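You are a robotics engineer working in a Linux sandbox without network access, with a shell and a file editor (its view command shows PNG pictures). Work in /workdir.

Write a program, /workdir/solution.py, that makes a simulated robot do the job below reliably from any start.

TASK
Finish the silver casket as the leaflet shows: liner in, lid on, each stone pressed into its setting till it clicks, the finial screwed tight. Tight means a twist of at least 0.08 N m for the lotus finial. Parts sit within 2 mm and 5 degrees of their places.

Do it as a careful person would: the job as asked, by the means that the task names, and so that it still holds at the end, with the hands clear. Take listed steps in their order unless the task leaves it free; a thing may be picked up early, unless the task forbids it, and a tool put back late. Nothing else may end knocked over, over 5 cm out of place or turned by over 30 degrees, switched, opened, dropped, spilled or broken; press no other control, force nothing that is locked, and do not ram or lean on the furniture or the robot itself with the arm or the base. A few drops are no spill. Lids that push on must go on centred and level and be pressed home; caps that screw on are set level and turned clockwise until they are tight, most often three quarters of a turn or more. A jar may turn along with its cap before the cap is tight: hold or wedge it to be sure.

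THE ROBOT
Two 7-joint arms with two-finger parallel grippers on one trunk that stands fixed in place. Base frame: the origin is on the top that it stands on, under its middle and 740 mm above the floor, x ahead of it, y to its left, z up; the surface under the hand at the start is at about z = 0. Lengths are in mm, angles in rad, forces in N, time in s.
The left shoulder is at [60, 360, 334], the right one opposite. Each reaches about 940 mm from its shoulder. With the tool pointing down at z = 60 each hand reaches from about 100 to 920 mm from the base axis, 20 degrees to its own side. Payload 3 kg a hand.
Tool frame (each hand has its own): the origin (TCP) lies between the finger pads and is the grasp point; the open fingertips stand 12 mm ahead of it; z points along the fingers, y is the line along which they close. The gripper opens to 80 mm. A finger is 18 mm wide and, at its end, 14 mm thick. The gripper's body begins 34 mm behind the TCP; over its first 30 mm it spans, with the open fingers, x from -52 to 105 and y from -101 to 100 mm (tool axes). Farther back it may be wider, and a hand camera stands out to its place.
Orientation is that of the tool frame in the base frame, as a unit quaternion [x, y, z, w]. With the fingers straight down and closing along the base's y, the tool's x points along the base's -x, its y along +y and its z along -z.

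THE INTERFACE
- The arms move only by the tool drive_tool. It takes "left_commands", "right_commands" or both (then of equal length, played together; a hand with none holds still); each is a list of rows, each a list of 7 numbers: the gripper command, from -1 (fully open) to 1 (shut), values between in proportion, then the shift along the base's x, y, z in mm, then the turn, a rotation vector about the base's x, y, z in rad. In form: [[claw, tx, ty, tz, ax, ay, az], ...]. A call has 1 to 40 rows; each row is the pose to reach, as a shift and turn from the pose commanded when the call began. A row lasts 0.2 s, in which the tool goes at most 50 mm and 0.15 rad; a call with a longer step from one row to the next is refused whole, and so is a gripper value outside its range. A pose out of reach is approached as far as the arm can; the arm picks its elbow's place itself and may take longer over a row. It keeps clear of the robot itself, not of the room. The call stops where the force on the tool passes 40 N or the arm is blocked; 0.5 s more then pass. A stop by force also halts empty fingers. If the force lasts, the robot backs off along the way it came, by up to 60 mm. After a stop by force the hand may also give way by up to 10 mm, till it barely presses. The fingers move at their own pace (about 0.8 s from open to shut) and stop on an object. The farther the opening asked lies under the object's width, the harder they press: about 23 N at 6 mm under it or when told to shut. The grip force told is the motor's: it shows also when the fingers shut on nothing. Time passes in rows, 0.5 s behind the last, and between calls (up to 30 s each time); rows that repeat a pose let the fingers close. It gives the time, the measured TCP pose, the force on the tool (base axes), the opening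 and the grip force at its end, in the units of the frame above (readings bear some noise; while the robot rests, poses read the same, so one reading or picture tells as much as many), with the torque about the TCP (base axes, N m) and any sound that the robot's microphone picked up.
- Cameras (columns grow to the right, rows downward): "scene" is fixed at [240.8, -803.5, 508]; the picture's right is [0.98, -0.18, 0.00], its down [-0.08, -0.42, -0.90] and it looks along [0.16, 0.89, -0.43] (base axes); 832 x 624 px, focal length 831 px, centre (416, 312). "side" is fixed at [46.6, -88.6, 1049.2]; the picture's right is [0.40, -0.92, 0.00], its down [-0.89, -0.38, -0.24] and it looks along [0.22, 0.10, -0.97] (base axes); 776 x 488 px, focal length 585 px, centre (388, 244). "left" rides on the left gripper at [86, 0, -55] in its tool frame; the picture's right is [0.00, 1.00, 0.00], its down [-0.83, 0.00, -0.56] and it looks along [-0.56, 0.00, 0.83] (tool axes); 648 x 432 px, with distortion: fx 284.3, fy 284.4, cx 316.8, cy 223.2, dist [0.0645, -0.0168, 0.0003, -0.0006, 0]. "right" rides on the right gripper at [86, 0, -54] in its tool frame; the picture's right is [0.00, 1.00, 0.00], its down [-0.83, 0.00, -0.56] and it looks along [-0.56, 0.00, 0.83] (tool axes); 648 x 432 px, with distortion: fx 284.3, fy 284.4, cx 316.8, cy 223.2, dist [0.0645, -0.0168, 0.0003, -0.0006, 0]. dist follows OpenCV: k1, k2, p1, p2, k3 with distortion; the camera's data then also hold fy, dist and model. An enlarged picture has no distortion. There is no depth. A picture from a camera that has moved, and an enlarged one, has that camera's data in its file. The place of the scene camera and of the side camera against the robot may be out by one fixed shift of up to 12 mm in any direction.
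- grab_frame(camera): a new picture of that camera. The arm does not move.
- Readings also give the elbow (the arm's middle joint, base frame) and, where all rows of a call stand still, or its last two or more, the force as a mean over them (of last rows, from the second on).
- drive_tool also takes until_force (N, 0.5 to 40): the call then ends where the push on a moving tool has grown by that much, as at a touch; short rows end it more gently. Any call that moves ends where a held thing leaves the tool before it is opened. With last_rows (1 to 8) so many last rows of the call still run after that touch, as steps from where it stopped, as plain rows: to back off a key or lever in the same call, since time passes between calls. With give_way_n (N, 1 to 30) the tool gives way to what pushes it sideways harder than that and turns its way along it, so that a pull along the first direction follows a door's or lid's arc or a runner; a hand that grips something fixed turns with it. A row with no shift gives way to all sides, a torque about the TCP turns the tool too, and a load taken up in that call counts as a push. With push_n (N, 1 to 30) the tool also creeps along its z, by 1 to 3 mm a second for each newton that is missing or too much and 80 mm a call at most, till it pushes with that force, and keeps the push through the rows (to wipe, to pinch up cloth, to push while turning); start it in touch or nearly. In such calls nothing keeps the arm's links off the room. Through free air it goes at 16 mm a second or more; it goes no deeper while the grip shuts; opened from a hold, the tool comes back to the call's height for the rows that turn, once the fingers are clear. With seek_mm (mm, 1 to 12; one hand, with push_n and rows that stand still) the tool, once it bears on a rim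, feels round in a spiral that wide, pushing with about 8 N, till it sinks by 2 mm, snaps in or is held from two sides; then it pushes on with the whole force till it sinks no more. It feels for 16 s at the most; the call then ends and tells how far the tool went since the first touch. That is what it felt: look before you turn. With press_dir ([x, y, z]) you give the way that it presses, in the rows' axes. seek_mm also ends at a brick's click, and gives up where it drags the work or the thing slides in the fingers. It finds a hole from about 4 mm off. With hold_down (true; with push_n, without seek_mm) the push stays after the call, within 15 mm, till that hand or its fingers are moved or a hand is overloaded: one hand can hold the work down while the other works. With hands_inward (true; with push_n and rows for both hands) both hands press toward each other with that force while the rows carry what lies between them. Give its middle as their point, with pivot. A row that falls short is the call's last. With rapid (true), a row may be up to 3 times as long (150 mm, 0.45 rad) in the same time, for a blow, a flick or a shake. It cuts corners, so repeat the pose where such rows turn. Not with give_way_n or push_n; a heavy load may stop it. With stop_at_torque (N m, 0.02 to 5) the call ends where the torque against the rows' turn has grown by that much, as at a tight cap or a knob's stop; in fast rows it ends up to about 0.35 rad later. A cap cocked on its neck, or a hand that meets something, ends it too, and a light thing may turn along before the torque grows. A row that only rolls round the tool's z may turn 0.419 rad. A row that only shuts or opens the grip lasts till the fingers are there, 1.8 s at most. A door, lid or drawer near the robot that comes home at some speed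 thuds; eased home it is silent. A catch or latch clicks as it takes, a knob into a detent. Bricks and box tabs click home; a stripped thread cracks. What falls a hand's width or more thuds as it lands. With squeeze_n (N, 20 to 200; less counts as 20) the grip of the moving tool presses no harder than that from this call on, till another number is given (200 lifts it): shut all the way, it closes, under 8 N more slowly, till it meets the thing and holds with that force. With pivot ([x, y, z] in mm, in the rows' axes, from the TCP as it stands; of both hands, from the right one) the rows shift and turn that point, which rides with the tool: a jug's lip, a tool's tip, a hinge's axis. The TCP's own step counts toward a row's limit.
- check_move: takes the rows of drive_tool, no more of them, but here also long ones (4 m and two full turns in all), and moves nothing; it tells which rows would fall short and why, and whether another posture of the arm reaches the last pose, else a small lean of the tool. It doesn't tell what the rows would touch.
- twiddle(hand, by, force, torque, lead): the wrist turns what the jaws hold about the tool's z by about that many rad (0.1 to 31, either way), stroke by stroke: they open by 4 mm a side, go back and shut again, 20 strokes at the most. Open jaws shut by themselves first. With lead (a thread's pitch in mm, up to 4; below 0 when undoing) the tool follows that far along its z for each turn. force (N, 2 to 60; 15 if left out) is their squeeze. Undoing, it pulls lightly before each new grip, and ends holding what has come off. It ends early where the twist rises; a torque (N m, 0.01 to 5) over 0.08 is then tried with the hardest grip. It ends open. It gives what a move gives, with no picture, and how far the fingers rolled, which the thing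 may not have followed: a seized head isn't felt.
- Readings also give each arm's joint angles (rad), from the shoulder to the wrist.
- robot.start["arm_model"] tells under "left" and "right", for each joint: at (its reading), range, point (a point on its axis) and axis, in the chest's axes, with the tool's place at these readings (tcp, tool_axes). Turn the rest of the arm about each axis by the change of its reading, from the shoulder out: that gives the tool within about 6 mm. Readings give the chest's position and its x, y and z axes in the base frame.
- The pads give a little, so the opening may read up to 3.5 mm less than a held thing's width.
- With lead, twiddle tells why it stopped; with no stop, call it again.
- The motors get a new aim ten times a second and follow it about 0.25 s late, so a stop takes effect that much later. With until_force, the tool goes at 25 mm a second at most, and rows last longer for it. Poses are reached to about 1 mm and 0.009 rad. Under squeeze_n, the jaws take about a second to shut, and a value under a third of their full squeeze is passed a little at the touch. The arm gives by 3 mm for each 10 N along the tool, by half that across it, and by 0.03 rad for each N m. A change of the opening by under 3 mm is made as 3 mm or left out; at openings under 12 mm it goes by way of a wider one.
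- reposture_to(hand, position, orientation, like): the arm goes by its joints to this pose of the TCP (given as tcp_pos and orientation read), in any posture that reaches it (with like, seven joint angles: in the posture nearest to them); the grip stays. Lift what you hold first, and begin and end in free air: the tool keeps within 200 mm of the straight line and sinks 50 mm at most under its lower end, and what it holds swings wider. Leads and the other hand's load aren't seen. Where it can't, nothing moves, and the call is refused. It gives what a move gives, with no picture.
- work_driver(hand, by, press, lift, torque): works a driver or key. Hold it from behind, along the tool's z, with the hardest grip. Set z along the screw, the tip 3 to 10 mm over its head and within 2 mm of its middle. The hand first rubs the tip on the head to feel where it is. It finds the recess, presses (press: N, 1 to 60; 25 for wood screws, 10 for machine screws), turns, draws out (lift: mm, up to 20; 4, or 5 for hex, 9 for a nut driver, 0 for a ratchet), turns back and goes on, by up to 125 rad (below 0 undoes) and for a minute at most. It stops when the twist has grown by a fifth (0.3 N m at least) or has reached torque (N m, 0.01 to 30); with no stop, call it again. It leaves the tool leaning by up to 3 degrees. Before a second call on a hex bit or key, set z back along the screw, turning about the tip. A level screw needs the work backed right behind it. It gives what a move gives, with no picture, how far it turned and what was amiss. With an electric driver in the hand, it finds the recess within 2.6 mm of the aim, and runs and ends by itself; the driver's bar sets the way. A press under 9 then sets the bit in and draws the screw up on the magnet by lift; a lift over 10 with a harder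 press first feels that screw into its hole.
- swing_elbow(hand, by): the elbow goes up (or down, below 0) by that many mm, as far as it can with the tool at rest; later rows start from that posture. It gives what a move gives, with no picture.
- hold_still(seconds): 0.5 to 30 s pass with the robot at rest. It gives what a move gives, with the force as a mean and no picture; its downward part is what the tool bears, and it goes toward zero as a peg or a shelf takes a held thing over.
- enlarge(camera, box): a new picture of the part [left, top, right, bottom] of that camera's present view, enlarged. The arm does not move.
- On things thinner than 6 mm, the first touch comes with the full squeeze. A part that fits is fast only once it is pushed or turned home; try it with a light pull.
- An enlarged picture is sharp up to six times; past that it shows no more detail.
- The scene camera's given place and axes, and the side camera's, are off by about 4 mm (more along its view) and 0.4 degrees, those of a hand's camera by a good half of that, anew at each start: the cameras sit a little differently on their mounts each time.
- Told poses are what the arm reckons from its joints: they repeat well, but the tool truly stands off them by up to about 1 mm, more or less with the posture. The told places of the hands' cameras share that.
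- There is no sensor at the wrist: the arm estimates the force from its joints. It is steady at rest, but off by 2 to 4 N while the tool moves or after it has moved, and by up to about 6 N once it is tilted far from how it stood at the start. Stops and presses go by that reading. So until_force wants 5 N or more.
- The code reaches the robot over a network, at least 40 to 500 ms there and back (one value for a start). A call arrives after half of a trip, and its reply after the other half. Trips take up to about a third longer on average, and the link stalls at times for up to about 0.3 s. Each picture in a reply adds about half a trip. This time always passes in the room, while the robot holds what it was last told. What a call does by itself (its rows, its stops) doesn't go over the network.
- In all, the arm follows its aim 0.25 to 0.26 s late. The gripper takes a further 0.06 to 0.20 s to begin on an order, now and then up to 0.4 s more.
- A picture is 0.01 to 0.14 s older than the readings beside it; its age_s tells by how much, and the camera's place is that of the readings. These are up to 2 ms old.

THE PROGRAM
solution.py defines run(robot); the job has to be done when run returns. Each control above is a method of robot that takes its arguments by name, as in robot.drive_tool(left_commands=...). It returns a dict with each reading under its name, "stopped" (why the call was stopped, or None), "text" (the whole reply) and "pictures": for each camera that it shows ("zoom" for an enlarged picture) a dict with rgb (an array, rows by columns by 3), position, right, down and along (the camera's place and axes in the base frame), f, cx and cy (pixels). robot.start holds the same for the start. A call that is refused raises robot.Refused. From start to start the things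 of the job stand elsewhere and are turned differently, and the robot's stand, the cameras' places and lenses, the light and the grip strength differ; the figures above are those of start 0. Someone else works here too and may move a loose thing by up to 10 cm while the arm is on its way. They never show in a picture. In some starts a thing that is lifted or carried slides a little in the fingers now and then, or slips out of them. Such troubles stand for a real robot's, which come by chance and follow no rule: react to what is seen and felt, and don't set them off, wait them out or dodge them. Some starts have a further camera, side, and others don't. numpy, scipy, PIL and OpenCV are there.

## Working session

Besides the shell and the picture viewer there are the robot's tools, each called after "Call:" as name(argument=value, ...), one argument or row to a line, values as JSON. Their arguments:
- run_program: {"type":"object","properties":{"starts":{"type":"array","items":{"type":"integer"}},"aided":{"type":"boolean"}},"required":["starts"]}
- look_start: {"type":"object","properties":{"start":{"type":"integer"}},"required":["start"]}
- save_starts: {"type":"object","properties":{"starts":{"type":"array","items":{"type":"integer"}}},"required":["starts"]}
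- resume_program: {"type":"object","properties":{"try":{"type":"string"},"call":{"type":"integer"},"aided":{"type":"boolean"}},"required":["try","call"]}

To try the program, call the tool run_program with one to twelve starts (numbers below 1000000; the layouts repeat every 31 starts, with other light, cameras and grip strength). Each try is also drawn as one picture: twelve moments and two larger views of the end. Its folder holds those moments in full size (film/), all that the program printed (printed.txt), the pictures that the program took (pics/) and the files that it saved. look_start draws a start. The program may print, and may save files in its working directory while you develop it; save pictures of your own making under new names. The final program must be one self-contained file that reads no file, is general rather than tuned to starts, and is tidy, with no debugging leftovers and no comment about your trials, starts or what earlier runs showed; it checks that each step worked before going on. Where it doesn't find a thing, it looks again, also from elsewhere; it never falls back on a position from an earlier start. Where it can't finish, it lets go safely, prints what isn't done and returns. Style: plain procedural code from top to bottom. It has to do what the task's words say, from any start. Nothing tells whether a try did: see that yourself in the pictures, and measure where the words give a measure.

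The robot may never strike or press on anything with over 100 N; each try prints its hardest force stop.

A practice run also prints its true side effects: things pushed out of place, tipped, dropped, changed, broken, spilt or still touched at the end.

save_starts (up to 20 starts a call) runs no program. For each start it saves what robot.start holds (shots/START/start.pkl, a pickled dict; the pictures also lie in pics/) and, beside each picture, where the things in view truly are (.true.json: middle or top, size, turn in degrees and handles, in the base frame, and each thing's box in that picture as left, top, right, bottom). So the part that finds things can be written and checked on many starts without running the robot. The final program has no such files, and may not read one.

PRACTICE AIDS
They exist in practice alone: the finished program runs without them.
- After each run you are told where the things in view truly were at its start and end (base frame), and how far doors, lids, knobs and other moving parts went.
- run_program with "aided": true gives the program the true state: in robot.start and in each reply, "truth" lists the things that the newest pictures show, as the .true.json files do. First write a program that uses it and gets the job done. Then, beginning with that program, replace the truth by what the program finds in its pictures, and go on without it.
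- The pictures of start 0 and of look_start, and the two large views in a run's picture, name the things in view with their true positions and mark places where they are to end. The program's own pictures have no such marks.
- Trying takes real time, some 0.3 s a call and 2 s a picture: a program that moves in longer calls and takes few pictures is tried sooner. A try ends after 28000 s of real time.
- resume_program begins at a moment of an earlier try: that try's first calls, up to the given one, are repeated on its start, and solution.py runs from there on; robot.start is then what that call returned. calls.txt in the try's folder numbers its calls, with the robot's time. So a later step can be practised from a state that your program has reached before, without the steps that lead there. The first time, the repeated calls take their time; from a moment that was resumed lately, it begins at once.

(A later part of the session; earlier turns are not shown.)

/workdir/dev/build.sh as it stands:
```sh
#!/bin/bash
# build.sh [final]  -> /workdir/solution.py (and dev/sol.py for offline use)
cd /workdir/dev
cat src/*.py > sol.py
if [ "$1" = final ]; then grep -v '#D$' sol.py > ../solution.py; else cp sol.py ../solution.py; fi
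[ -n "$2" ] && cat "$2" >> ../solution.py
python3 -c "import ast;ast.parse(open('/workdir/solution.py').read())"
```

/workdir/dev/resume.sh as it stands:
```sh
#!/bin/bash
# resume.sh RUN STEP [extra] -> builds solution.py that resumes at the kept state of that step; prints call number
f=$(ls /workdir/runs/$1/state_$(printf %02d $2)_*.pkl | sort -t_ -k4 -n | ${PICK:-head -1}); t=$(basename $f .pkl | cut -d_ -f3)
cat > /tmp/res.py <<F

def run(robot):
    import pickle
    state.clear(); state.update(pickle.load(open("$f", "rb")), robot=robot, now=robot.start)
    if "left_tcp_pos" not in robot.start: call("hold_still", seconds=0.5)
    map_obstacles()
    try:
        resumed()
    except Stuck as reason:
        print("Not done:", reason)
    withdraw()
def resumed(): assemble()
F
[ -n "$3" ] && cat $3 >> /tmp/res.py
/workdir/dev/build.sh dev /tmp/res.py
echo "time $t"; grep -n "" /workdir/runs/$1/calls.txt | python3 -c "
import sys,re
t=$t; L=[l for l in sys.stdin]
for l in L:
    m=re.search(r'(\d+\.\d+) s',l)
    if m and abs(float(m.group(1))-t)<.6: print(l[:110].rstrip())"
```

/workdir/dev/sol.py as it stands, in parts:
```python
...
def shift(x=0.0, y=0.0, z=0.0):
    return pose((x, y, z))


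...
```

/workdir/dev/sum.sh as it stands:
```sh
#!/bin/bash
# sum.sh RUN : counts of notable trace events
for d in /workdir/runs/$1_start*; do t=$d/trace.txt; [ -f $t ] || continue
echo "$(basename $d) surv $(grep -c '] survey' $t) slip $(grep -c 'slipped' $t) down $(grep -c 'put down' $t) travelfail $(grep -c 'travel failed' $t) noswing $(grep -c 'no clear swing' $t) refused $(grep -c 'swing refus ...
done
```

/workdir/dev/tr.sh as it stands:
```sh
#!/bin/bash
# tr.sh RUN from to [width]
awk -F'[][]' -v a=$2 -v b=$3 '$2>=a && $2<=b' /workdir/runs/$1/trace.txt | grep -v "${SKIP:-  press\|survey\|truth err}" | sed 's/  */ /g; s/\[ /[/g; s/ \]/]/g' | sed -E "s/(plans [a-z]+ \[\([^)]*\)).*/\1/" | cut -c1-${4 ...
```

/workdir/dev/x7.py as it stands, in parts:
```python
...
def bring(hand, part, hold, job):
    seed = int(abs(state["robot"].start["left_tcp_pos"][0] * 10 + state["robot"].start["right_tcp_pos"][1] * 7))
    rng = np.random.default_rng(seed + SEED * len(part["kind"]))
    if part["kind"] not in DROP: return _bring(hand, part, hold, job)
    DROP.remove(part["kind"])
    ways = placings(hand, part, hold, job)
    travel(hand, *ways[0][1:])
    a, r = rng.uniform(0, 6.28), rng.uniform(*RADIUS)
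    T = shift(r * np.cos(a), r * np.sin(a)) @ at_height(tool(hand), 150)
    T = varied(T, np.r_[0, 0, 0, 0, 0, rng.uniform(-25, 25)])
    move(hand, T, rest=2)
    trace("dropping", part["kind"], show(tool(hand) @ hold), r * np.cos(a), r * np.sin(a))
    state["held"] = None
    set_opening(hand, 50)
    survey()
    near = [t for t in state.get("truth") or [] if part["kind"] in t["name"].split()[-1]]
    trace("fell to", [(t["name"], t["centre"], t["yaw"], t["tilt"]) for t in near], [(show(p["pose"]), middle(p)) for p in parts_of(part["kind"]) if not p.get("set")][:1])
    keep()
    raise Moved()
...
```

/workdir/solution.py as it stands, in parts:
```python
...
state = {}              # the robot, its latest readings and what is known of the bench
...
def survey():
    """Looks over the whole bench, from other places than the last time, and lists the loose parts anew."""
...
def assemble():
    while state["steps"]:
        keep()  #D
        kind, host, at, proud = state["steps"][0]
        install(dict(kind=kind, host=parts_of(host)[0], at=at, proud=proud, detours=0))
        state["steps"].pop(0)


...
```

Call:
run_program(
  starts=[1,2,4,6,14,17,19,21],
  aided=true,
)

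```text
start 1: the program ran to its end; ended at 497 s after 319 calls; force stops 0; side effects: none; picture: runs/041_start1/film.png
truly, at the start (base frame, mm): velvet liner middle [119.0, 74.0, 14.0], turned -109.0 degrees; casket lid middle [261.0, 318.0, 16.0], turned 21.0 degrees; oval turquoise middle [225.0, 191.0, 6.0], turned 123.0 degrees; oval turquoise middle [403.0, -29.0, 6.0], turned 19.0 degrees; square amethyst middle [360.0, -12.0, 5.0], turned -127.0 degrees; square amethyst middle [202.0, -249.0, 5.0], turned 152.0 degrees; round garnet middle [171.0, -158.0, 5.0], turned -102.0 degrees; round garnet middle [100.0, -200.0, 5.0], turned -137.0 degrees; round garnet middle [145.0, -34.0, 5.0], turned -135.0 degrees; round garnet middle [275.0, 160.0, 5.0], turned -81.0 degrees; lotus finial middle [122.0, -83.0, 11.0], turned -52.0 degrees; leaflet middle [587.0, 121.0, 133.0], turned -86.0 degrees; teal-stone link middle [353.0, -342.0, 25.0], turned -90.0 degrees; silver casket middle [263.0, 60.0, 32.0], turned -90.0 degrees; sorting board middle [283.0, -125.0, 4.0], turned -90.0 degrees; teal-stone link middle [293.0, -342.0, 25.0], turned -90.0 degrees
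truly, at the end (base frame, mm): velvet liner middle [264.0, 61.0, 30.0], turned -90.0 degrees; casket lid middle [264.0, 61.0, 62.0], turned -90.0 degrees; oval turquoise middle [225.0, 191.0, 6.0], turned 123.0 degrees; oval turquoise middle [403.0, -29.0, 6.0], turned 19.0 degrees; square amethyst middle [360.0, -12.0, 5.0], turned -127.0 degrees; square amethyst middle [202.0, -249.0, 5.0], turned 152.0 degrees; round garnet middle [171.0, -158.0, 5.0], turned -102.0 degrees; round garnet middle [100.0, -200.0, 5.0], turned -137.0 degrees; round garnet middle [145.0, -34.0, 5.0], turned -135.0 degrees; round garnet middle [275.0, 160.0, 5.0], turned -81.0 degrees; lotus finial middle [122.0, -83.0, 11.0], turned -52.0 degrees; silver casket middle [264.0, 61.0, 32.0], turned -90.0 degrees; sorting board middle [283.0, -125.0, 4.0], turned -90.0 degrees; leaflet middle [587.0, 121.0, 133.0], turned -86.0 degrees; teal-stone link middle [293.0, -342.0, 25.0], turned -90.0 degrees; teal-stone link middle [233.0, -342.0, 25.0], turned -90.0 degrees

start 2: the program ran to its end; ended at 438 s after 279 calls; force stops 0; side effects: none; picture: runs/041_start2/film.png
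truly, at the start (base frame, mm): velvet liner middle [376.0, 171.0, 14.0], turned 105.0 degrees; casket lid middle [376.0, 370.0, 16.0], turned -76.0 degrees; oval turquoise middle [86.0, 75.0, 6.0], turned -163.0 degrees; oval turquoise middle [384.0, 31.0, 6.0], turned 135.0 degrees; square amethyst middle [338.0, -108.0, 13.0], turned -100.0 degrees; square amethyst middle [472.0, -191.0, 5.0], turned -96.0 degrees; round garnet middle [86.0, -189.0, 5.0], turned 106.0 degrees; round garnet middle [412.0, -27.0, 5.0], turned -154.0 degrees; round garnet middle [232.0, -145.0, 13.0], turned 75.0 degrees; round garnet middle [141.0, 77.0, 5.0], turned -82.0 degrees; lotus finial middle [265.0, 183.0, 11.0], turned -116.0 degrees; leaflet middle [575.0, 110.0, 133.0], turned -84.0 degrees; leaflet middle [564.0, -510.0, 133.0], turned -90.0 degrees; silver casket middle [263.0, 60.0, 32.0], turned -90.0 degrees; teal-stone link middle [353.0, -342.0, 25.0], turned -90.0 degrees
truly, at the end (base frame, mm): velvet liner middle [263.0, 61.0, 30.0], turned 90.0 degrees; casket lid middle [262.0, 61.0, 62.0], turned -90.0 degrees; oval turquoise middle [86.0, 75.0, 6.0], turned -163.0 degrees; oval turquoise middle [384.0, 31.0, 6.0], turned 135.0 degrees; square amethyst middle [338.0, -108.0, 13.0], turned -100.0 degrees; square amethyst middle [472.0, -191.0, 5.0], turned -96.0 degrees; round garnet middle [86.0, -189.0, 5.0], turned 106.0 degrees; round garnet middle [412.0, -27.0, 5.0], turned -154.0 degrees; round garnet middle [232.0, -145.0, 13.0], turned 75.0 degrees; round garnet middle [141.0, 77.0, 5.0], turned -82.0 degrees; lotus finial middle [265.0, 183.0, 11.0], turned -116.0 degrees; silver casket middle [262.0, 60.0, 32.0], turned -90.0 degrees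; sorting board middle [288.0, -134.0, 4.0], turned -90.0 degrees; leaflet middle [575.0, 110.0, 133.0], turned -84.0 degrees; teal-stone link middle [293.0, -342.0, 25.0], turned -90.0 degrees; teal-stone link middle [233.0, -342.0, 25.0], turned -90.0 degrees

start 4: the program ran to its end; ended at 567 s after 311 calls; force stops 0; side effects: none; picture: runs/041_start4/film.png
truly, at the start (base frame, mm): velvet liner middle [161.0, 211.0, 14.0], turned 25.0 degrees; casket lid middle [361.0, 348.0, 16.0], turned 116.0 degrees; oval turquoise middle [334.0, -130.0, 14.0], turned 129.0 degrees; oval turquoise middle [215.0, -94.0, 6.0], turned 83.0 degrees; square amethyst middle [408.0, 58.0, 5.0], turned 54.0 degrees; square amethyst middle [295.0, 199.0, 5.0], turned 18.0 degrees; round garnet middle [312.0, -243.0, 5.0], turned 152.0 degrees; round garnet middle [125.0, -152.0, 5.0], turned 48.0 degrees; round garnet middle [120.0, 77.0, 5.0], turned 167.0 degrees; round garnet middle [81.0, -109.0, 5.0], turned -138.0 degrees; lotus finial middle [153.0, 12.0, 10.0], turned 40.0 degrees; leaflet middle [587.0, 151.0, 133.0], turned -93.0 degrees; sorting board middle [377.0, -124.0, 4.0], turned -90.0 degrees; teal-stone link middle [353.0, -342.0, 25.0], turned -90.0 degrees; leaflet middle [564.0, -510.0, 133.0], turned -90.0 degrees; teal-stone link middle [293.0, -342.0, 25.0], turned -90.0 degrees
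truly, at the end (base frame, mm): velvet liner middle [262.0, 61.0, 30.0], turned 90.0 degrees; casket lid middle [262.0, 61.0, 62.0], turned 90.0 degrees; oval turquoise middle [334.0, -130.0, 14.0], turned 129.0 degrees; oval turquoise middle [215.0, -94.0, 6.0], turned 83.0 degrees; square amethyst middle [408.0, 58.0, 5.0], turned 54.0 degrees; square amethyst middle [295.0, 199.0, 5.0], turned 18.0 degrees; round garnet middle [312.0, -243.0, 5.0], turned 152.0 degrees; round garnet middle [125.0, -152.0, 5.0], turned 48.0 degrees; round garnet middle [120.0, 77.0, 5.0], turned 167.0 degrees; round garnet middle [81.0, -109.0, 5.0], turned -138.0 degrees; lotus finial middle [153.0, 12.0, 10.0], turned 40.0 degrees; silver casket middle [262.0, 61.0, 32.0], turned -90.0 degrees; sorting board middle [377.0, -124.0, 4.0], turned -90.0 degrees; leaflet middle [587.0, 151.0, 133.0], turned -93.0 degrees; teal-stone link middle [293.0, -342.0, 25.0], turned -90.0 degrees; teal-stone link middle [233.0, -342.0, 25.0], turned -90.0 degrees

start 6: the program ran to its end; ended at 469 s after 289 calls; force stops 0; side effects: none; picture: runs/041_start6/film.png
truly, at the start (base frame, mm): velvet liner middle [254.0, 347.0, 14.0], turned 147.0 degrees; casket lid middle [405.0, 389.0, 16.0], turned 0.0 degrees; oval turquoise middle [405.0, 256.0, 6.0], turned 129.0 degrees; oval turquoise middle [227.0, 2.0, 14.0], turned 176.0 degrees; square amethyst middle [455.0, -55.0, 5.0], turned 133.0 degrees; square amethyst middle [134.0, -172.0, 5.0], turned -21.0 degrees; round garnet middle [145.0, 72.0, 5.0], turned -179.0 degrees; round garnet middle [334.0, -202.0, 5.0], turned -143.0 degrees; round garnet middle [421.0, -83.0, 5.0], turned 13.0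 degrees; round garnet middle [52.0, 108.0, 5.0], turned -28.0 degrees; lotus finial middle [443.0, 71.0, 11.0], turned -113.0 degrees; leaflet middle [586.0, 97.0, 133.0], turned -91.0 degrees; leaflet middle [594.0, 780.0, 133.0], turned -90.0 degrees; sorting board middle [294.0, -67.0, 4.0], turned -90.0 degrees; hand file middle [309.0, 634.0, 8.0], turned 8.0 degrees; silver casket middle [263.0, 110.0, 32.0], turned -90.0 degrees
truly, at the end (base frame, mm): velvet liner middle [264.0, 110.0, 30.0], turned 90.0 degrees; casket lid middle [263.0, 111.0, 62.0], turned -90.0 degrees; oval turquoise middle [405.0, 256.0, 6.0], turned 129.0 degrees; oval turquoise middle [227.0, 2.0, 14.0], turned 176.0 degrees; square amethyst middle [455.0, -55.0, 5.0], turned 133.0 degrees; square amethyst middle [134.0, -172.0, 5.0], turned -21.0 degrees; round garnet middle [145.0, 72.0, 5.0], turned -179.0 degrees; round garnet middle [334.0, -202.0, 5.0], turned -143.0 degrees; round garnet middle [421.0, -83.0, 5.0], turned 13.0 degrees; round garnet middle [52.0, 108.0, 5.0], turned -28.0 degrees; lotus finial middle [443.0, 71.0, 11.0], turned -113.0 degrees; silver casket middle [264.0, 110.0, 32.0], turned -90.0 degrees; sorting board middle [294.0, -67.0, 4.0], turned -90.0 degrees; leaflet middle [586.0, 97.0, 133.0], turned -91.0 degrees; teal-stone link middle [293.0, -292.0, 25.0], turned -90.0 degrees; teal-stone link middle [233.0, -292.0, 25.0], turned -90.0 degrees

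start 14: the program ran to its end; ended at 525 s after 285 calls; force stops 0; side effects: none; picture: runs/041_start14/film.png
truly, at the start (base frame, mm): velvet liner middle [363.0, 221.0, 14.0], turned 20.0 degrees; casket lid middle [347.0, 342.0, 16.0], turned -9.0 degrees; oval turquoise middle [142.0, 90.0, 6.0], turned 149.0 degrees; oval turquoise middle [354.0, 111.0, 6.0], turned 101.0 degrees; square amethyst middle [442.0, -109.0, 5.0], turned 154.0 degrees; square amethyst middle [141.0, -18.0, 5.0], turned 17.0 degrees; round garnet middle [64.0, -113.0, 5.0], turned -151.0 degrees; round garnet middle [120.0, -102.0, 5.0], turned 119.0 degrees; round garnet middle [174.0, -48.0, 5.0], turned -11.0 degrees; round garnet middle [294.0, -131.0, 13.0], turned 20.0 degrees; lotus finial middle [257.0, -35.0, 10.0], turned 90.0 degrees; leaflet middle [594.0, 78.0, 133.0], turned -92.0 degrees; teal-stone link middle [353.0, -342.0, 25.0], turned -90.0 degrees; sorting board middle [283.0, -125.0, 4.0], turned -90.0 degrees; teal-stone link middle [293.0, -342.0, 25.0], turned -90.0 degrees; link rest middle [290.0, -342.0, 7.0], turned -90.0 degrees
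truly, at the end (base frame, mm): velvet liner middle [262.0, 60.0, 30.0], turned 90.0 degrees; casket lid middle [262.0, 59.0, 62.0], turned -90.0 degrees; oval turquoise middle [142.0, 90.0, 6.0], turned 149.0 degrees; oval turquoise middle [354.0, 111.0, 6.0], turned 101.0 degrees; square amethyst middle [442.0, -109.0, 5.0], turned 154.0 degrees; square amethyst middle [141.0, -18.0, 5.0], turned 17.0 degrees; round garnet middle [64.0, -113.0, 5.0], turned -151.0 degrees; round garnet middle [120.0, -102.0, 5.0], turned 119.0 degrees; round garnet middle [174.0, -48.0, 5.0], turned -11.0 degrees; round garnet middle [294.0, -131.0, 13.0], turned 20.0 degrees; lotus finial middle [257.0, -35.0, 10.0], turned 90.0 degrees; silver casket middle [263.0, 60.0, 32.0], turned -90.0 degrees; sorting board middle [283.0, -125.0, 4.0], turned -90.0 degrees; leaflet middle [594.0, 78.0, 133.0], turned -92.0 degrees; teal-stone link middle [233.0, -342.0, 25.0], turned -90.0 degrees; teal-stone link middle [293.0, -342.0, 25.0], turned -90.0 degrees

start 17: the program ran to its end; ended at 531 s after 293 calls; force stops 0; side effects: none; picture: runs/041_start17/film.png
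truly, at the start (base frame, mm): velvet liner middle [391.0, 204.0, 14.0], turned 43.0 degrees; casket lid middle [198.0, 275.0, 16.0], turned -37.0 degrees; oval turquoise middle [363.0, 37.0, 6.0], turned 179.0 degrees; oval turquoise middle [134.0, 15.0, 6.0], turned -74.0 degrees; square amethyst middle [404.0, -69.0, 5.0], turned -150.0 degrees; square amethyst middle [140.0, -78.0, 5.0], turned 59.0 degrees; round garnet middle [266.0, -141.0, 13.0], turned -104.0 degrees; round garnet middle [411.0, 21.0, 5.0], turned -168.0 degrees; round garnet middle [488.0, -138.0, 5.0], turned 85.0 degrees; round garnet middle [245.0, -245.0, 5.0], turned -147.0 degrees; lotus finial middle [387.0, -219.0, 11.0], turned 158.0 degrees; leaflet middle [607.0, 113.0, 133.0], turned -86.0 degrees; teal-stone link middle [353.0, -342.0, 25.0], turned -90.0 degrees; leaflet middle [564.0, -510.0, 133.0], turned -90.0 degrees; teal-stone link middle [293.0, -342.0, 25.0], turned -90.0 degrees; link rest middle [290.0, -342.0, 7.0], turned -90.0 degrees
truly, at the end (base frame, mm): velvet liner middle [264.0, 59.0, 30.0], turned 90.0 degrees; casket lid middle [264.0, 59.0, 62.0], turned -90.0 degrees; oval turquoise middle [363.0, 37.0, 6.0], turned 179.0 degrees; oval turquoise middle [134.0, 15.0, 6.0], turned -74.0 degrees; square amethyst middle [404.0, -69.0, 5.0], turned -150.0 degrees; square amethyst middle [140.0, -78.0, 5.0], turned 59.0 degrees; round garnet middle [266.0, -141.0, 13.0], turned -104.0 degrees; round garnet middle [411.0, 21.0, 5.0], turned -168.0 degrees; round garnet middle [488.0, -138.0, 5.0], turned 85.0 degrees; round garnet middle [245.0, -245.0, 5.0], turned -147.0 degrees; lotus finial middle [387.0, -219.0, 11.0], turned 158.0 degrees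; silver casket middle [264.0, 59.0, 32.0], turned -90.0 degrees; sorting board middle [283.0, -125.0, 4.0], turned -90.0 degrees; leaflet middle [607.0, 113.0, 133.0], turned -86.0 degrees; teal-stone link middle [293.0, -342.0, 25.0], turned -90.0 degrees; teal-stone link middle [233.0, -342.0, 25.0], turned -90.0 degrees

start 19: the program ran to its end; ended at 508 s after 296 calls; force stops 0; side effects: none; picture: runs/041_start19/film.png
truly, at the start (base frame, mm): velvet liner middle [99.0, 152.0, 14.0], turned -87.0 degrees; casket lid middle [214.0, 372.0, 16.0], turned 39.0 degrees; oval turquoise middle [415.0, 193.0, 6.0], turned -42.0 degrees; oval turquoise middle [154.0, -192.0, 6.0], turned -63.0 degrees; square amethyst middle [398.0, 131.0, 5.0], turned -49.0 degrees; square amethyst middle [419.0, -5.0, 5.0], turned 40.0 degrees; round garnet middle [286.0, -173.0, 5.0], turned -169.0 degrees; round garnet middle [147.0, -2.0, 5.0], turned 92.0 degrees; round garnet middle [247.0, -61.0, 13.0], turned -33.0 degrees; lotus finial middle [435.0, -126.0, 11.0], turned -147.0 degrees; leaflet middle [583.0, 6.0, 133.0], turned -90.0 degrees; leaflet middle [564.0, -460.0, 133.0], turned -90.0 degrees; teal-stone link middle [353.0, -292.0, 25.0], turned -90.0 degrees; hand file middle [309.0, 634.0, 8.0], turned 8.0 degrees; sorting board middle [298.0, -59.0, 4.0], turned -83.0 degrees; leaflet middle [594.0, 780.0, 133.0], turned -90.0 degrees
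truly, at the end (base frame, mm): velvet liner middle [264.0, 109.0, 30.0], turned -90.0 degrees; casket lid middle [264.0, 109.0, 62.0], turned 90.0 degrees; oval turquoise middle [415.0, 193.0, 6.0], turned -42.0 degrees; oval turquoise middle [154.0, -192.0, 6.0], turned -63.0 degrees; square amethyst middle [398.0, 131.0, 5.0], turned -49.0 degrees; square amethyst middle [419.0, -5.0, 5.0], turned 40.0 degrees; round garnet middle [286.0, -173.0, 5.0], turned -169.0 degrees; round garnet middle [147.0, -2.0, 5.0], turned 92.0 degrees; round garnet middle [284.0, 203.0, 5.0], turned 85.0 degrees; round garnet middle [247.0, -61.0, 13.0], turned -33.0 degrees; lotus finial middle [435.0, -126.0, 11.0], turned -147.0 degrees; silver casket middle [264.0, 109.0, 32.0], turned -90.0 degrees; sorting board middle [298.0, -59.0, 4.0], turned -83.0 degrees; leaflet middle [583.0, 6.0, 133.0], turned -90.0 degrees; teal-stone link middle [293.0, -292.0, 25.0], turned -90.0 degrees; teal-stone link middle [233.0, -292.0, 25.0], turned -90.0 degrees

start 21: the program ran to its end; ended at 521 s after 280 calls; force stops 0; side effects: none; picture: runs/041_start21/film.png
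truly, at the start (base frame, mm): velvet liner middle [379.0, 175.0, 14.0], turned 174.0 degrees; casket lid middle [386.0, 377.0, 16.0], turned -22.0 degrees; oval turquoise middle [383.0, -224.0, 6.0], turned -108.0 degrees; oval turquoise middle [35.0, -107.0, 6.0], turned -131.0 degrees; square amethyst middle [123.0, 101.0, 5.0], turned -18.0 degrees; square amethyst middle [427.0, -211.0, 5.0], turned 148.0 degrees; round garnet middle [374.0, 70.0, 5.0], turned 33.0 degrees; round garnet middle [377.0, -118.0, 13.0], turned 68.0 degrees; round garnet middle [292.0, -263.0, 5.0], turned -131.0 degrees; round garnet middle [173.0, -2.0, 5.0], turned -140.0 degrees; lotus finial middle [173.0, -250.0, 11.0], turned -130.0 degrees; leaflet middle [578.0, 19.0, 133.0], turned -95.0 degrees; leaflet middle [564.0, -510.0, 133.0], turned -90.0 degrees; teal-stone link middle [353.0, -342.0, 25.0], turned -90.0 degrees; teal-stone link middle [293.0, -342.0, 25.0], turned -90.0 degrees; link rest middle [290.0, -342.0, 7.0], turned -90.0 degrees
truly, at the end (base frame, mm): velvet liner middle [264.0, 60.0, 30.0], turned -90.0 degrees; casket lid middle [263.0, 61.0, 62.0], turned 90.0 degrees; oval turquoise middle [383.0, -224.0, 6.0], turned -108.0 degrees; oval turquoise middle [35.0, -107.0, 6.0], turned -131.0 degrees; square amethyst middle [123.0, 101.0, 5.0], turned -18.0 degrees; square amethyst middle [427.0, -211.0, 5.0], turned 148.0 degrees; round garnet middle [404.0, 78.0, 5.0], turned 35.0 degrees; round garnet middle [377.0, -118.0, 13.0], turned 68.0 degrees; round garnet middle [292.0, -263.0, 5.0], turned -131.0 degrees; round garnet middle [173.0, -2.0, 5.0], turned -140.0 degrees; lotus finial middle [173.0, -250.0, 11.0], turned -130.0 degrees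; silver casket middle [263.0, 61.0, 32.0], turned -90.0 degrees; sorting board middle [300.0, -116.0, 4.0], turned -90.0 degrees; leaflet middle [578.0, 19.0, 133.0], turned -95.0 degrees; teal-stone link middle [293.0, -342.0, 25.0], turned -90.0 degrees; teal-stone link middle [233.0, -342.0, 25.0], turned -90.0 degrees
```

```bash
cd /workdir; for d in runs/041_start*; do echo $(basename $d) $(grep -h "fell to" $d/trace.txt | sed 's/array//g; s/  */ /g' | cut -c14-62 | tr '\n' ' '); done; dev/sum.sh 041 | cut -c1-140
```

```text
041_start1 [('velvet liner', [242.0, 8.0, 66.0], 97.0, 0)]
041_start14 [('velvet liner', [273.0, 180.0, 23.0], 90.0, 11 [('casket lid', [263.0, 64.0, 68.0], -109.0, 0)]
041_start17 [('velvet liner', [294.0, 79.0, 66.0], 102.0, 0) [('casket lid', [263.0, 104.0, 68.0], 106.0, 0)]
041_start19 [('velvet liner', [273.0, 142.0, 66.0], -97.0, 0 [('casket lid', [175.0, 116.0, 22.0], 90.0, 11)]
041_start2 [('velvet liner', [294.0, 7.0, 66.0], -95.0, 0)] [('casket lid', [289.0, 62.0, 68.0], -105.0, 0)]
041_start21 [('velvet liner', [284.0, 97.0, 66.0], -86.0, 0) [('casket lid', [358.0, 32.0, 22.0], -88.0, 10)]
041_start4 [('velvet liner', [277.0, 56.0, 67.0], 78.0, 25) [('casket lid', [360.0, 78.0, 22.0], -94.0, 10)]
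041_start6 [('velvet liner', [356.0, 163.0, 20.0], 84.0, 9) [('casket lid', [276.0, 76.0, 68.0], 90.0, 0)] [
041_start1 surv 3 slip 1 down 2 travelfail 0 noswing 2 refused 0 short 0 pressF 0 blocked 0 None 0 slid>1.6 0 thud 0 pop 0 maxpress 
041_start14 surv 3 slip 0 down 0 travelfail 0 noswing 3 refused 3 short 0 pressF 0 blocked 0 None 0 slid>1.6 0 thud 0 pop 0 maxpress 
041_start17 surv 3 slip 0 down 1 travelfail 0 noswing 2 refused 0 short 0 pressF 0 blocked 0 None 0 slid>1.6 0 thud 0 pop 0 maxpress 
041_start19 surv 3 slip 0 down 1 travelfail 0 noswing 1 refused 0 short 0 pressF 0 blocked 0 None 0 slid>1.6 0 thud 0 pop 0 maxpress 
041_start2 surv 3 slip 0 down 0 travelfail 0 noswing 2 refused 0 short 0 pressF 0 blocked 0 None 0 slid>1.6 0 thud 0 pop 0 maxpress 
041_start21 surv 3 slip 0 down 0 travelfail 0 noswing 2 refused 0 short 0 pressF 0 blocked 0 None 0 slid>1.6 0 thud 0 pop 0 maxpress 
041_start4 surv 3 slip 0 down 1 travelfail 0 noswing 1 refused 0 short 0 pressF 0 blocked 0 None 0 slid>1.6 0 thud 0 pop 0 maxpress 
041_start6 surv 3 slip 0 down 1 travelfail 0 noswing 2 refused 0 short 0 pressF 0 blocked 0 None 0 slid>1.6 0 thud 0 pop 0 maxpress 
```

```bash
cd /workdir/dev; grep -h "no clear swing\|swing refused" ../runs/041_start{14,2}/trace.txt | cut -c1-200; (cat x7.py; echo 'DROP, SEED, RADIUS = ["liner", "lid"], 0, (8, 60); del STEPS[2:]') > _x.py; ./build.sh dev _x.py
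```

```text
[109] no clear swing right [362. 222. 150.] 360
[175] no clear swing right [ 170. -760.  430.] 360
[246] no clear swing right [273.32 181.6  150.  ] 360
[323] swing refused right [346. 344. 150.] [ 1.02  0.9   0.24  1.2  -0.22  1.07 -3.17] it found no way there; nothing moved
[330] swing refused right [330.19 315.65 156.27] [ 1.02  0.76  0.22  1.42 -0.18  0.98 -2.98] it found no way there; nothing moved
[394] swing refused left [221.36 153.01 277.87] [ 0.95 -0.44  0.    2.63 -0.05  1.52 -0.08] it found no way there; nothing moved
[141] no clear swing right [ 170. -760.  430.] 360
[262] no clear swing right [377.26 371.27 150.  ] 360
```

Call:
run_program(
  starts=[1,2,6],
  aided=true,
)

```text
start 1: the program ran to its end; ended at 493 s after 319 calls; force stops 0; side effects: none; picture: runs/042_start1/film.png
truly, at the start (base frame, mm): velvet liner middle [119.0, 74.0, 14.0], turned -109.0 degrees; casket lid middle [261.0, 318.0, 16.0], turned 21.0 degrees; oval turquoise middle [225.0, 191.0, 6.0], turned 123.0 degrees; oval turquoise middle [403.0, -29.0, 6.0], turned 19.0 degrees; square amethyst middle [360.0, -12.0, 5.0], turned -127.0 degrees; square amethyst middle [202.0, -249.0, 5.0], turned 152.0 degrees; round garnet middle [171.0, -158.0, 5.0], turned -102.0 degrees; round garnet middle [100.0, -200.0, 5.0], turned -137.0 degrees; round garnet middle [145.0, -34.0, 5.0], turned -135.0 degrees; round garnet middle [275.0, 160.0, 5.0], turned -81.0 degrees; lotus finial middle [122.0, -83.0, 11.0], turned -52.0 degrees; leaflet middle [587.0, 121.0, 133.0], turned -86.0 degrees; teal-stone link middle [353.0, -342.0, 25.0], turned -90.0 degrees; silver casket middle [263.0, 60.0, 32.0], turned -90.0 degrees; sorting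 board middle [283.0, -125.0, 4.0], turned -90.0 degrees; teal-stone link middle [293.0, -342.0, 25.0], turned -90.0 degrees
truly, at the end (base frame, mm): velvet liner middle [263.0, 60.0, 30.0], turned 90.0 degrees; casket lid middle [264.0, 61.0, 62.0], turned 90.0 degrees; oval turquoise middle [225.0, 191.0, 6.0], turned 123.0 degrees; oval turquoise middle [403.0, -29.0, 6.0], turned 19.0 degrees; square amethyst middle [360.0, -12.0, 5.0], turned -127.0 degrees; square amethyst middle [202.0, -249.0, 5.0], turned 152.0 degrees; round garnet middle [171.0, -158.0, 5.0], turned -102.0 degrees; round garnet middle [100.0, -200.0, 5.0], turned -137.0 degrees; round garnet middle [145.0, -34.0, 5.0], turned -135.0 degrees; round garnet middle [274.0, 157.0, 5.0], turned -72.0 degrees; lotus finial middle [122.0, -83.0, 11.0], turned -52.0 degrees; silver casket middle [263.0, 61.0, 32.0], turned -90.0 degrees; sorting board middle [283.0, -125.0, 4.0], turned -90.0 degrees; leaflet middle [587.0, 121.0, 133.0], turned -86.0 degrees; teal-stone link middle [293.0, -342.0, 25.0], turned -90.0 degrees; teal-stone link middle [233.0, -342.0, 25.0], turned -90.0 degrees

start 2: the program ran to its end; ended at 428 s after 281 calls; force stops 0; side effects: none; picture: runs/042_start2/film.png
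truly, at the start (base frame, mm): velvet liner middle [376.0, 171.0, 14.0], turned 105.0 degrees; casket lid middle [376.0, 370.0, 16.0], turned -76.0 degrees; oval turquoise middle [86.0, 75.0, 6.0], turned -163.0 degrees; oval turquoise middle [384.0, 31.0, 6.0], turned 135.0 degrees; square amethyst middle [338.0, -108.0, 13.0], turned -100.0 degrees; square amethyst middle [472.0, -191.0, 5.0], turned -96.0 degrees; round garnet middle [86.0, -189.0, 5.0], turned 106.0 degrees; round garnet middle [412.0, -27.0, 5.0], turned -154.0 degrees; round garnet middle [232.0, -145.0, 13.0], turned 75.0 degrees; round garnet middle [141.0, 77.0, 5.0], turned -82.0 degrees; lotus finial middle [265.0, 183.0, 11.0], turned -116.0 degrees; leaflet middle [575.0, 110.0, 133.0], turned -84.0 degrees; leaflet middle [564.0, -510.0, 133.0], turned -90.0 degrees; silver casket middle [263.0, 60.0, 32.0], turned -90.0 degrees; teal-stone link middle [353.0, -342.0, 25.0], turned -90.0 degrees
truly, at the end (base frame, mm): velvet liner middle [263.0, 60.0, 30.0], turned 90.0 degrees; casket lid middle [262.0, 60.0, 62.0], turned 90.0 degrees; oval turquoise middle [86.0, 75.0, 6.0], turned -163.0 degrees; oval turquoise middle [384.0, 31.0, 6.0], turned 135.0 degrees; square amethyst middle [338.0, -108.0, 13.0], turned -100.0 degrees; square amethyst middle [472.0, -191.0, 5.0], turned -96.0 degrees; round garnet middle [86.0, -189.0, 5.0], turned 106.0 degrees; round garnet middle [412.0, -27.0, 5.0], turned -154.0 degrees; round garnet middle [232.0, -145.0, 13.0], turned 75.0 degrees; round garnet middle [141.0, 77.0, 5.0], turned -82.0 degrees; lotus finial middle [265.0, 183.0, 11.0], turned -116.0 degrees; silver casket middle [262.0, 60.0, 32.0], turned -90.0 degrees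; sorting board middle [288.0, -134.0, 4.0], turned -90.0 degrees; leaflet middle [575.0, 110.0, 133.0], turned -84.0 degrees; teal-stone link middle [293.0, -342.0, 25.0], turned -90.0 degrees; teal-stone link middle [233.0, -342.0, 25.0], turned -90.0 degrees

start 6: the program ran to its end; ended at 558 s after 342 calls; force stops 0; side effects: none; picture: runs/042_start6/film.png
truly, at the start (base frame, mm): velvet liner middle [254.0, 347.0, 14.0], turned 147.0 degrees; casket lid middle [405.0, 389.0, 16.0], turned 0.0 degrees; oval turquoise middle [405.0, 256.0, 6.0], turned 129.0 degrees; oval turquoise middle [227.0, 2.0, 14.0], turned 176.0 degrees; square amethyst middle [455.0, -55.0, 5.0], turned 133.0 degrees; square amethyst middle [134.0, -172.0, 5.0], turned -21.0 degrees; round garnet middle [145.0, 72.0, 5.0], turned -179.0 degrees; round garnet middle [334.0, -202.0, 5.0], turned -143.0 degrees; round garnet middle [421.0, -83.0, 5.0], turned 13.0 degrees; round garnet middle [52.0, 108.0, 5.0], turned -28.0 degrees; lotus finial middle [443.0, 71.0, 11.0], turned -113.0 degrees; leaflet middle [586.0, 97.0, 133.0], turned -91.0 degrees; leaflet middle [594.0, 780.0, 133.0], turned -90.0 degrees; sorting board middle [294.0, -67.0, 4.0], turned -90.0 degrees; hand file middle [309.0, 634.0, 8.0], turned 8.0 degrees; silver casket middle [263.0, 110.0, 32.0], turned -90.0 degrees
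truly, at the end (base frame, mm): velvet liner middle [264.0, 109.0, 30.0], turned 90.0 degrees; casket lid middle [264.0, 110.0, 62.0], turned -90.0 degrees; oval turquoise middle [405.0, 256.0, 6.0], turned 129.0 degrees; oval turquoise middle [227.0, 2.0, 14.0], turned 176.0 degrees; square amethyst middle [455.0, -55.0, 5.0], turned 133.0 degrees; square amethyst middle [134.0, -172.0, 5.0], turned -21.0 degrees; round garnet middle [145.0, 72.0, 5.0], turned -179.0 degrees; round garnet middle [334.0, -202.0, 5.0], turned -143.0 degrees; round garnet middle [421.0, -83.0, 5.0], turned 13.0 degrees; round garnet middle [52.0, 108.0, 5.0], turned -28.0 degrees; lotus finial middle [443.0, 71.0, 11.0], turned -113.0 degrees; silver casket middle [264.0, 110.0, 32.0], turned -90.0 degrees; sorting board middle [294.0, -67.0, 4.0], turned -90.0 degrees; leaflet middle [586.0, 97.0, 133.0], turned -91.0 degrees; teal-stone link middle [293.0, -292.0, 25.0], turned -90.0 degrees; teal-stone link middle [233.0, -292.0, 25.0], turned -90.0 degrees
```

```bash
cd /workdir; for d in runs/042_start*; do echo $(basename $d); grep -h "fell to\|\] plan\|gripped\|put down\|blocked\|grip lost\|slipped\|\] shape li" $d/trace.txt | sed 's/array//g; s/  */ /g' | awk '/fell to/{p=1} p' | cut -c1-125 | head -16; done
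```

```text
042_start1
[206] fell to [('velvet liner', [280.0, 115.0, 66.0], 96.0, 0)] [(([281.3 , 116.76, 52.29, 98.03, 0.07]), ([281.3 , 116.74, 6
[206] plan liner [281.3 116.74 66.29] ('r', 0.7, True, 188, 0, 0, 26)
[247] shape liner [279.8 116.36 52.35 96.35 0.29] [0.89]
[247] plan liner [279.86 116.4 66.35] ('r', 0.2, True, 186, 0, 0, 26)
[259] gripped liner width 5.9 off [ 0.01 0.17 -0.05]
[268] shape liner [263.75 62.48 106.04 90.2 0.34] [0.68]
[292] plan lid [260. 318. 16.] ('r', 5.5, False, 360, 40, 40, 36)
[304] shape lid [261.52 318.24 0. 20.48 0.63] [0.79]
[304] plan lid [261.4 318.12 16. ] ('r', 5.5, False, 360, 40, 40, 36)
[315] gripped lid width 15.1 off [ 0.21 -0.09 -0.29]
[331] put down [330.07 232.07 0. 39.96 0. ] tilt 40
[331] plan lid [330.07 232.07 16. ] ('r', 0.0, True, 90, 0, 0, 36)
[340] shape lid [330.14 232.62 0.46 40.15 0.08] [0.98]
[340] plan lid [330.16 232.6 16.46] ('r', 0.0, True, 90, 0, 0, 36)
[352] gripped lid width 15.1 off [-0.36 -0. 0.04]
[394] fell to [('casket lid', [280.0, 156.0, 44.0], 90.0, 37)] [(([280.47, 147.41, 33.07, 90.31, 34.93]), ([280.6 , 156.57, 4
042_start2
[170] fell to [('velvet liner', [231.0, 67.0, 66.0], -73.0, 0)] [(([230.67, 68.88, 53.01, 106.03, 0.38]), ([230.68, 68.78, 67
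[170] plan liner [230.68 68.78 67.01] ('r', 0.9, True, 196, 0, 0, 26)
[210] shape liner [229.06 66.49 52.4 107.1 0.15] [0.95]
[210] plan liner [229.1 66.49 66.4 ] ('r', 0.2, True, 197, 0, 0, 26)
[227] gripped liner width 6.1 off [-0.52 -0.9 -0.9 ]
[240] shape liner [261.11 61.1 106.75 -89.9 0.91] [0.83]
[260] plan lid [376. 372. 16.] ('r', 4.6, False, 330, 10, 10, 36)
[270] shape lid [375.37 369.44 -0.36 104.4 0.24] [0.95]
[270] plan lid [375.43 369.41 15.64] ('r', 1.1, True, 120, 0, 0, 36)
[282] shape lid [373.98 370.02 -0.04 104.39 0.31] [0.92]
[282] plan lid [373.98 369.93 15.96] ('r', 0.2, True, 120, 0, 0, 36)
[294] gripped lid width 15.0 off [-0.08 -0.31 -0.16]
[340] fell to [('casket lid', [227.0, 52.0, 68.0], -70.0, 0)] [(([226.33, 53.82, 52.02, 110.03, 0.24]), ([226.28, 53.76, 68.0
[340] plan lid [226.28 53.76 68.02] ('r', 0.9, True, 45, 0, 0, 36)
[380] shape lid [226.3 52.53 52.05 109.84 0.07] [0.96]
[380] plan lid [226.28 52.53 68.05] ('r', 0.2, True, 45, 0, 0, 36)
042_start6
[215] fell to [('velvet liner', [256.0, 120.0, 66.0], 81.0, 0)] [(([256.3 , 119.78, 51.83, -97.91, 0.05]), ([256.29, 119.79, 
[215] plan liner [256.29 119.79 65.83] ('r', 0.7, True, 172, 0, 0, 26)
[258] shape liner [259.06 118.87 51.92 -98.73 0.2 ] [0.94]
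[258] plan liner [259.02 118.85 65.92] ('r', 0.1, True, 171, 0, 0, 26)
[270] gripped liner width 6.1 off [0. 0.26 0.08]
[278] shape liner [262.19 108.85 106.12 -90.02 0.95] [0.83]
[300] plan lid [404. 390. 16.] ('l', 3.5, True, 270, 0, 0, 36)
[321] shape lid [403.48 388.02 -0.72 0.51 0.38] [0.94]
[321] plan lid [403.46 388.12 15.28] ('l', 2.8, True, 270, 0, 0, 36)
[334] gripped lid width 15.2 off [ 0.45 -0.04 -0.08]
[337] slipped
[375] plan lid [404. 390. 16.] ('l', 2.8, True, 270, 0, 0, 36)
[396] shape lid [403. 388.49 -0.22 0.72 0.29] [0.7, 0.7, 0.69]
[396] plan lid [402.93 388.45 15.78] ('l', 2.8, True, 270, 0, 0, 36)
[411] gripped lid width 15.2 off [-0.32 -0.05 -0.28]
[474] fell to [('casket lid', [263.0, 117.0, 68.0], -100.0, 0)] [(([262.04, 117.13, 52.59, -98.12, 0.97]), ([261.78, 117.08, 
```

```bash
cd /workdir/dev; cat > _x.py <<'E'

def resumed():
    del state["steps"][1:]
    survey(); assemble()
E
ls ../runs/040_start1/state*; PICK="tail -1" ./resume.sh 040_start1 0 _x.py; grep -n '^    state.clear(); state.update(pickle' ../solution.py | cut -c1-140
```

```text
../runs/040_start1/state_00_253.30.pkl
../runs/040_start1/state_00_80.00.pkl
time 253.30
175:175 253.3 s drive_tool
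176:176 253.3 s grab_frame
2023:    state.clear(); state.update(pickle.load(open("/workdir/runs/040_start1/state_00_253.30.pkl", "rb")), robot=robot, now=robot.start)
```

Call:
resume_program(
  try="040_start1",
  call=176,
  aided=true,
)

```text
start 1: the program ran to its end; ended at 379 s after 74 calls; force stops 0; side effects: none; picture: runs/043_start1/film.png
truly, at the start (base frame, mm): velvet liner middle [119.0, 74.0, 14.0], turned -109.0 degrees; casket lid middle [261.0, 318.0, 16.0], turned 21.0 degrees; oval turquoise middle [225.0, 191.0, 6.0], turned 123.0 degrees; oval turquoise middle [403.0, -29.0, 6.0], turned 19.0 degrees; square amethyst middle [360.0, -12.0, 5.0], turned -127.0 degrees; square amethyst middle [202.0, -249.0, 5.0], turned 152.0 degrees; round garnet middle [171.0, -158.0, 5.0], turned -102.0 degrees; round garnet middle [100.0, -200.0, 5.0], turned -137.0 degrees; round garnet middle [145.0, -34.0, 5.0], turned -135.0 degrees; round garnet middle [275.0, 160.0, 5.0], turned -81.0 degrees; lotus finial middle [122.0, -83.0, 11.0], turned -52.0 degrees; leaflet middle [587.0, 121.0, 133.0], turned -86.0 degrees; teal-stone link middle [353.0, -342.0, 25.0], turned -90.0 degrees; silver casket middle [263.0, 60.0, 32.0], turned -90.0 degrees; sorting board middle [283.0, -125.0, 4.0], turned -90.0 degrees; teal-stone link middle [293.0, -342.0, 25.0], turned -90.0 degrees
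truly, at the end (base frame, mm): velvet liner middle [262.0, 61.0, 30.0], turned -90.0 degrees; casket lid middle [261.0, 318.0, 16.0], turned 21.0 degrees; oval turquoise middle [225.0, 191.0, 6.0], turned 123.0 degrees; oval turquoise middle [403.0, -29.0, 6.0], turned 19.0 degrees; square amethyst middle [360.0, -12.0, 5.0], turned -127.0 degrees; square amethyst middle [202.0, -249.0, 5.0], turned 152.0 degrees; round garnet middle [171.0, -158.0, 5.0], turned -102.0 degrees; round garnet middle [100.0, -200.0, 5.0], turned -137.0 degrees; round garnet middle [145.0, -34.0, 5.0], turned -135.0 degrees; round garnet middle [275.0, 160.0, 5.0], turned -81.0 degrees; lotus finial middle [122.0, -83.0, 11.0], turned -52.0 degrees; silver casket middle [262.0, 61.0, 32.0], turned -90.0 degrees; sorting board middle [283.0, -125.0, 4.0], turned -90.0 degrees; leaflet middle [587.0, 121.0, 133.0], turned -86.0 degrees; teal-stone link middle [233.0, -342.0, 25.0], turned -90.0 degrees; teal-stone link middle [293.0, -342.0, 25.0], turned -90.0 degrees
```

```bash
cd /workdir/dev; SKIP="swivel\|  press" ./tr.sh 043_start1 0 9999 130 | cut -c1-130; ls ../runs/040_start2/state*; f=$(ls -t ../runs/040_start2/state* | head -1); echo $f; tail -4 ../runs/040_start2/calls.txt
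```

```text
[270] no clear swing right [170. -760. 430.] 360
[297] survey [('boa', 0.84, 284, -124), ('fin', 0.81, 123, -81), ('lin', 0.68, 287, 117), ('tur', 0.64, 406, -28), ('gar', 0.6, 14
[297] plan liner [287.43 116.65 66.41] ('r', 0.7, True, 184, 0, 0, 26)
[338] shape liner [286.96 117.77 52.67 95.84 0.19] [0.97]
[338] truth err liner [0. 1.75 0.67] yaw -0.16 tilt 0
[338] plan liner [287. 117.75 66.67] ('r', 0.2, True, 186, 0, 0, 26)
[350] gripped liner width 5.9 off [-0.02 0.27 -0.27]
[360] shape casket [262.09 61.37 0.72 89.99 0.51] [0.96]
[360] truth err casket [-0.68 1.41 -5.28] yaw -0.01 tilt 0
[360] shape liner [264.25 62.21 106.49 90.05 0.84] [0.69]
[360] in hand liner moved (tool axes) [0.56 -0.02 0.65] [-0.15 -0.08 -0.01] 0.69 True
[370] box going down False [-0.2 -0.21 3.31] [-2.4 1.3 -1.]
[375] box down liner [-0.1 0.09 -0.69] [-0.8 0.5 -1.6]
../runs/040_start2/state_00_174.10.pkl
../runs/040_start2/state_00_82.90.pkl
../runs/040_start2/state_00_174.10.pkl
123 172.1 s reposture_to
124 172.2 s check_move
125 174.1 s drive_tool
126 174.2 s grab_frame
```

```bash
cd /workdir/dev; python3 - <<'E'
s=open('x7.py').read()
s=s.replace("    T = shift(r * np.cos(a), r * np.sin(a)) @","    if STEEP:\n        k = rng.integers(4); a = k * np.pi / 2 + rng.uniform(-.25, .25); r = (rng.uniform(42, 50), rng.uniform(60, 70))[k % 2]\n    T = shift(r * np.cos(a), r * np.sin(a)) @")
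s=s.replace("rng.uniform(-25, 25)","rng.uniform(-12, 12)")
open('x7.py','w').write(s)
E
(cat x7.py; echo 'DROP, SEED, RADIUS, STEEP = ["liner", "lid"], 2, (8, 60), True; del STEPS[2:]') > _x.py; ./build.sh dev _x.py
```

```text
(no output)
```

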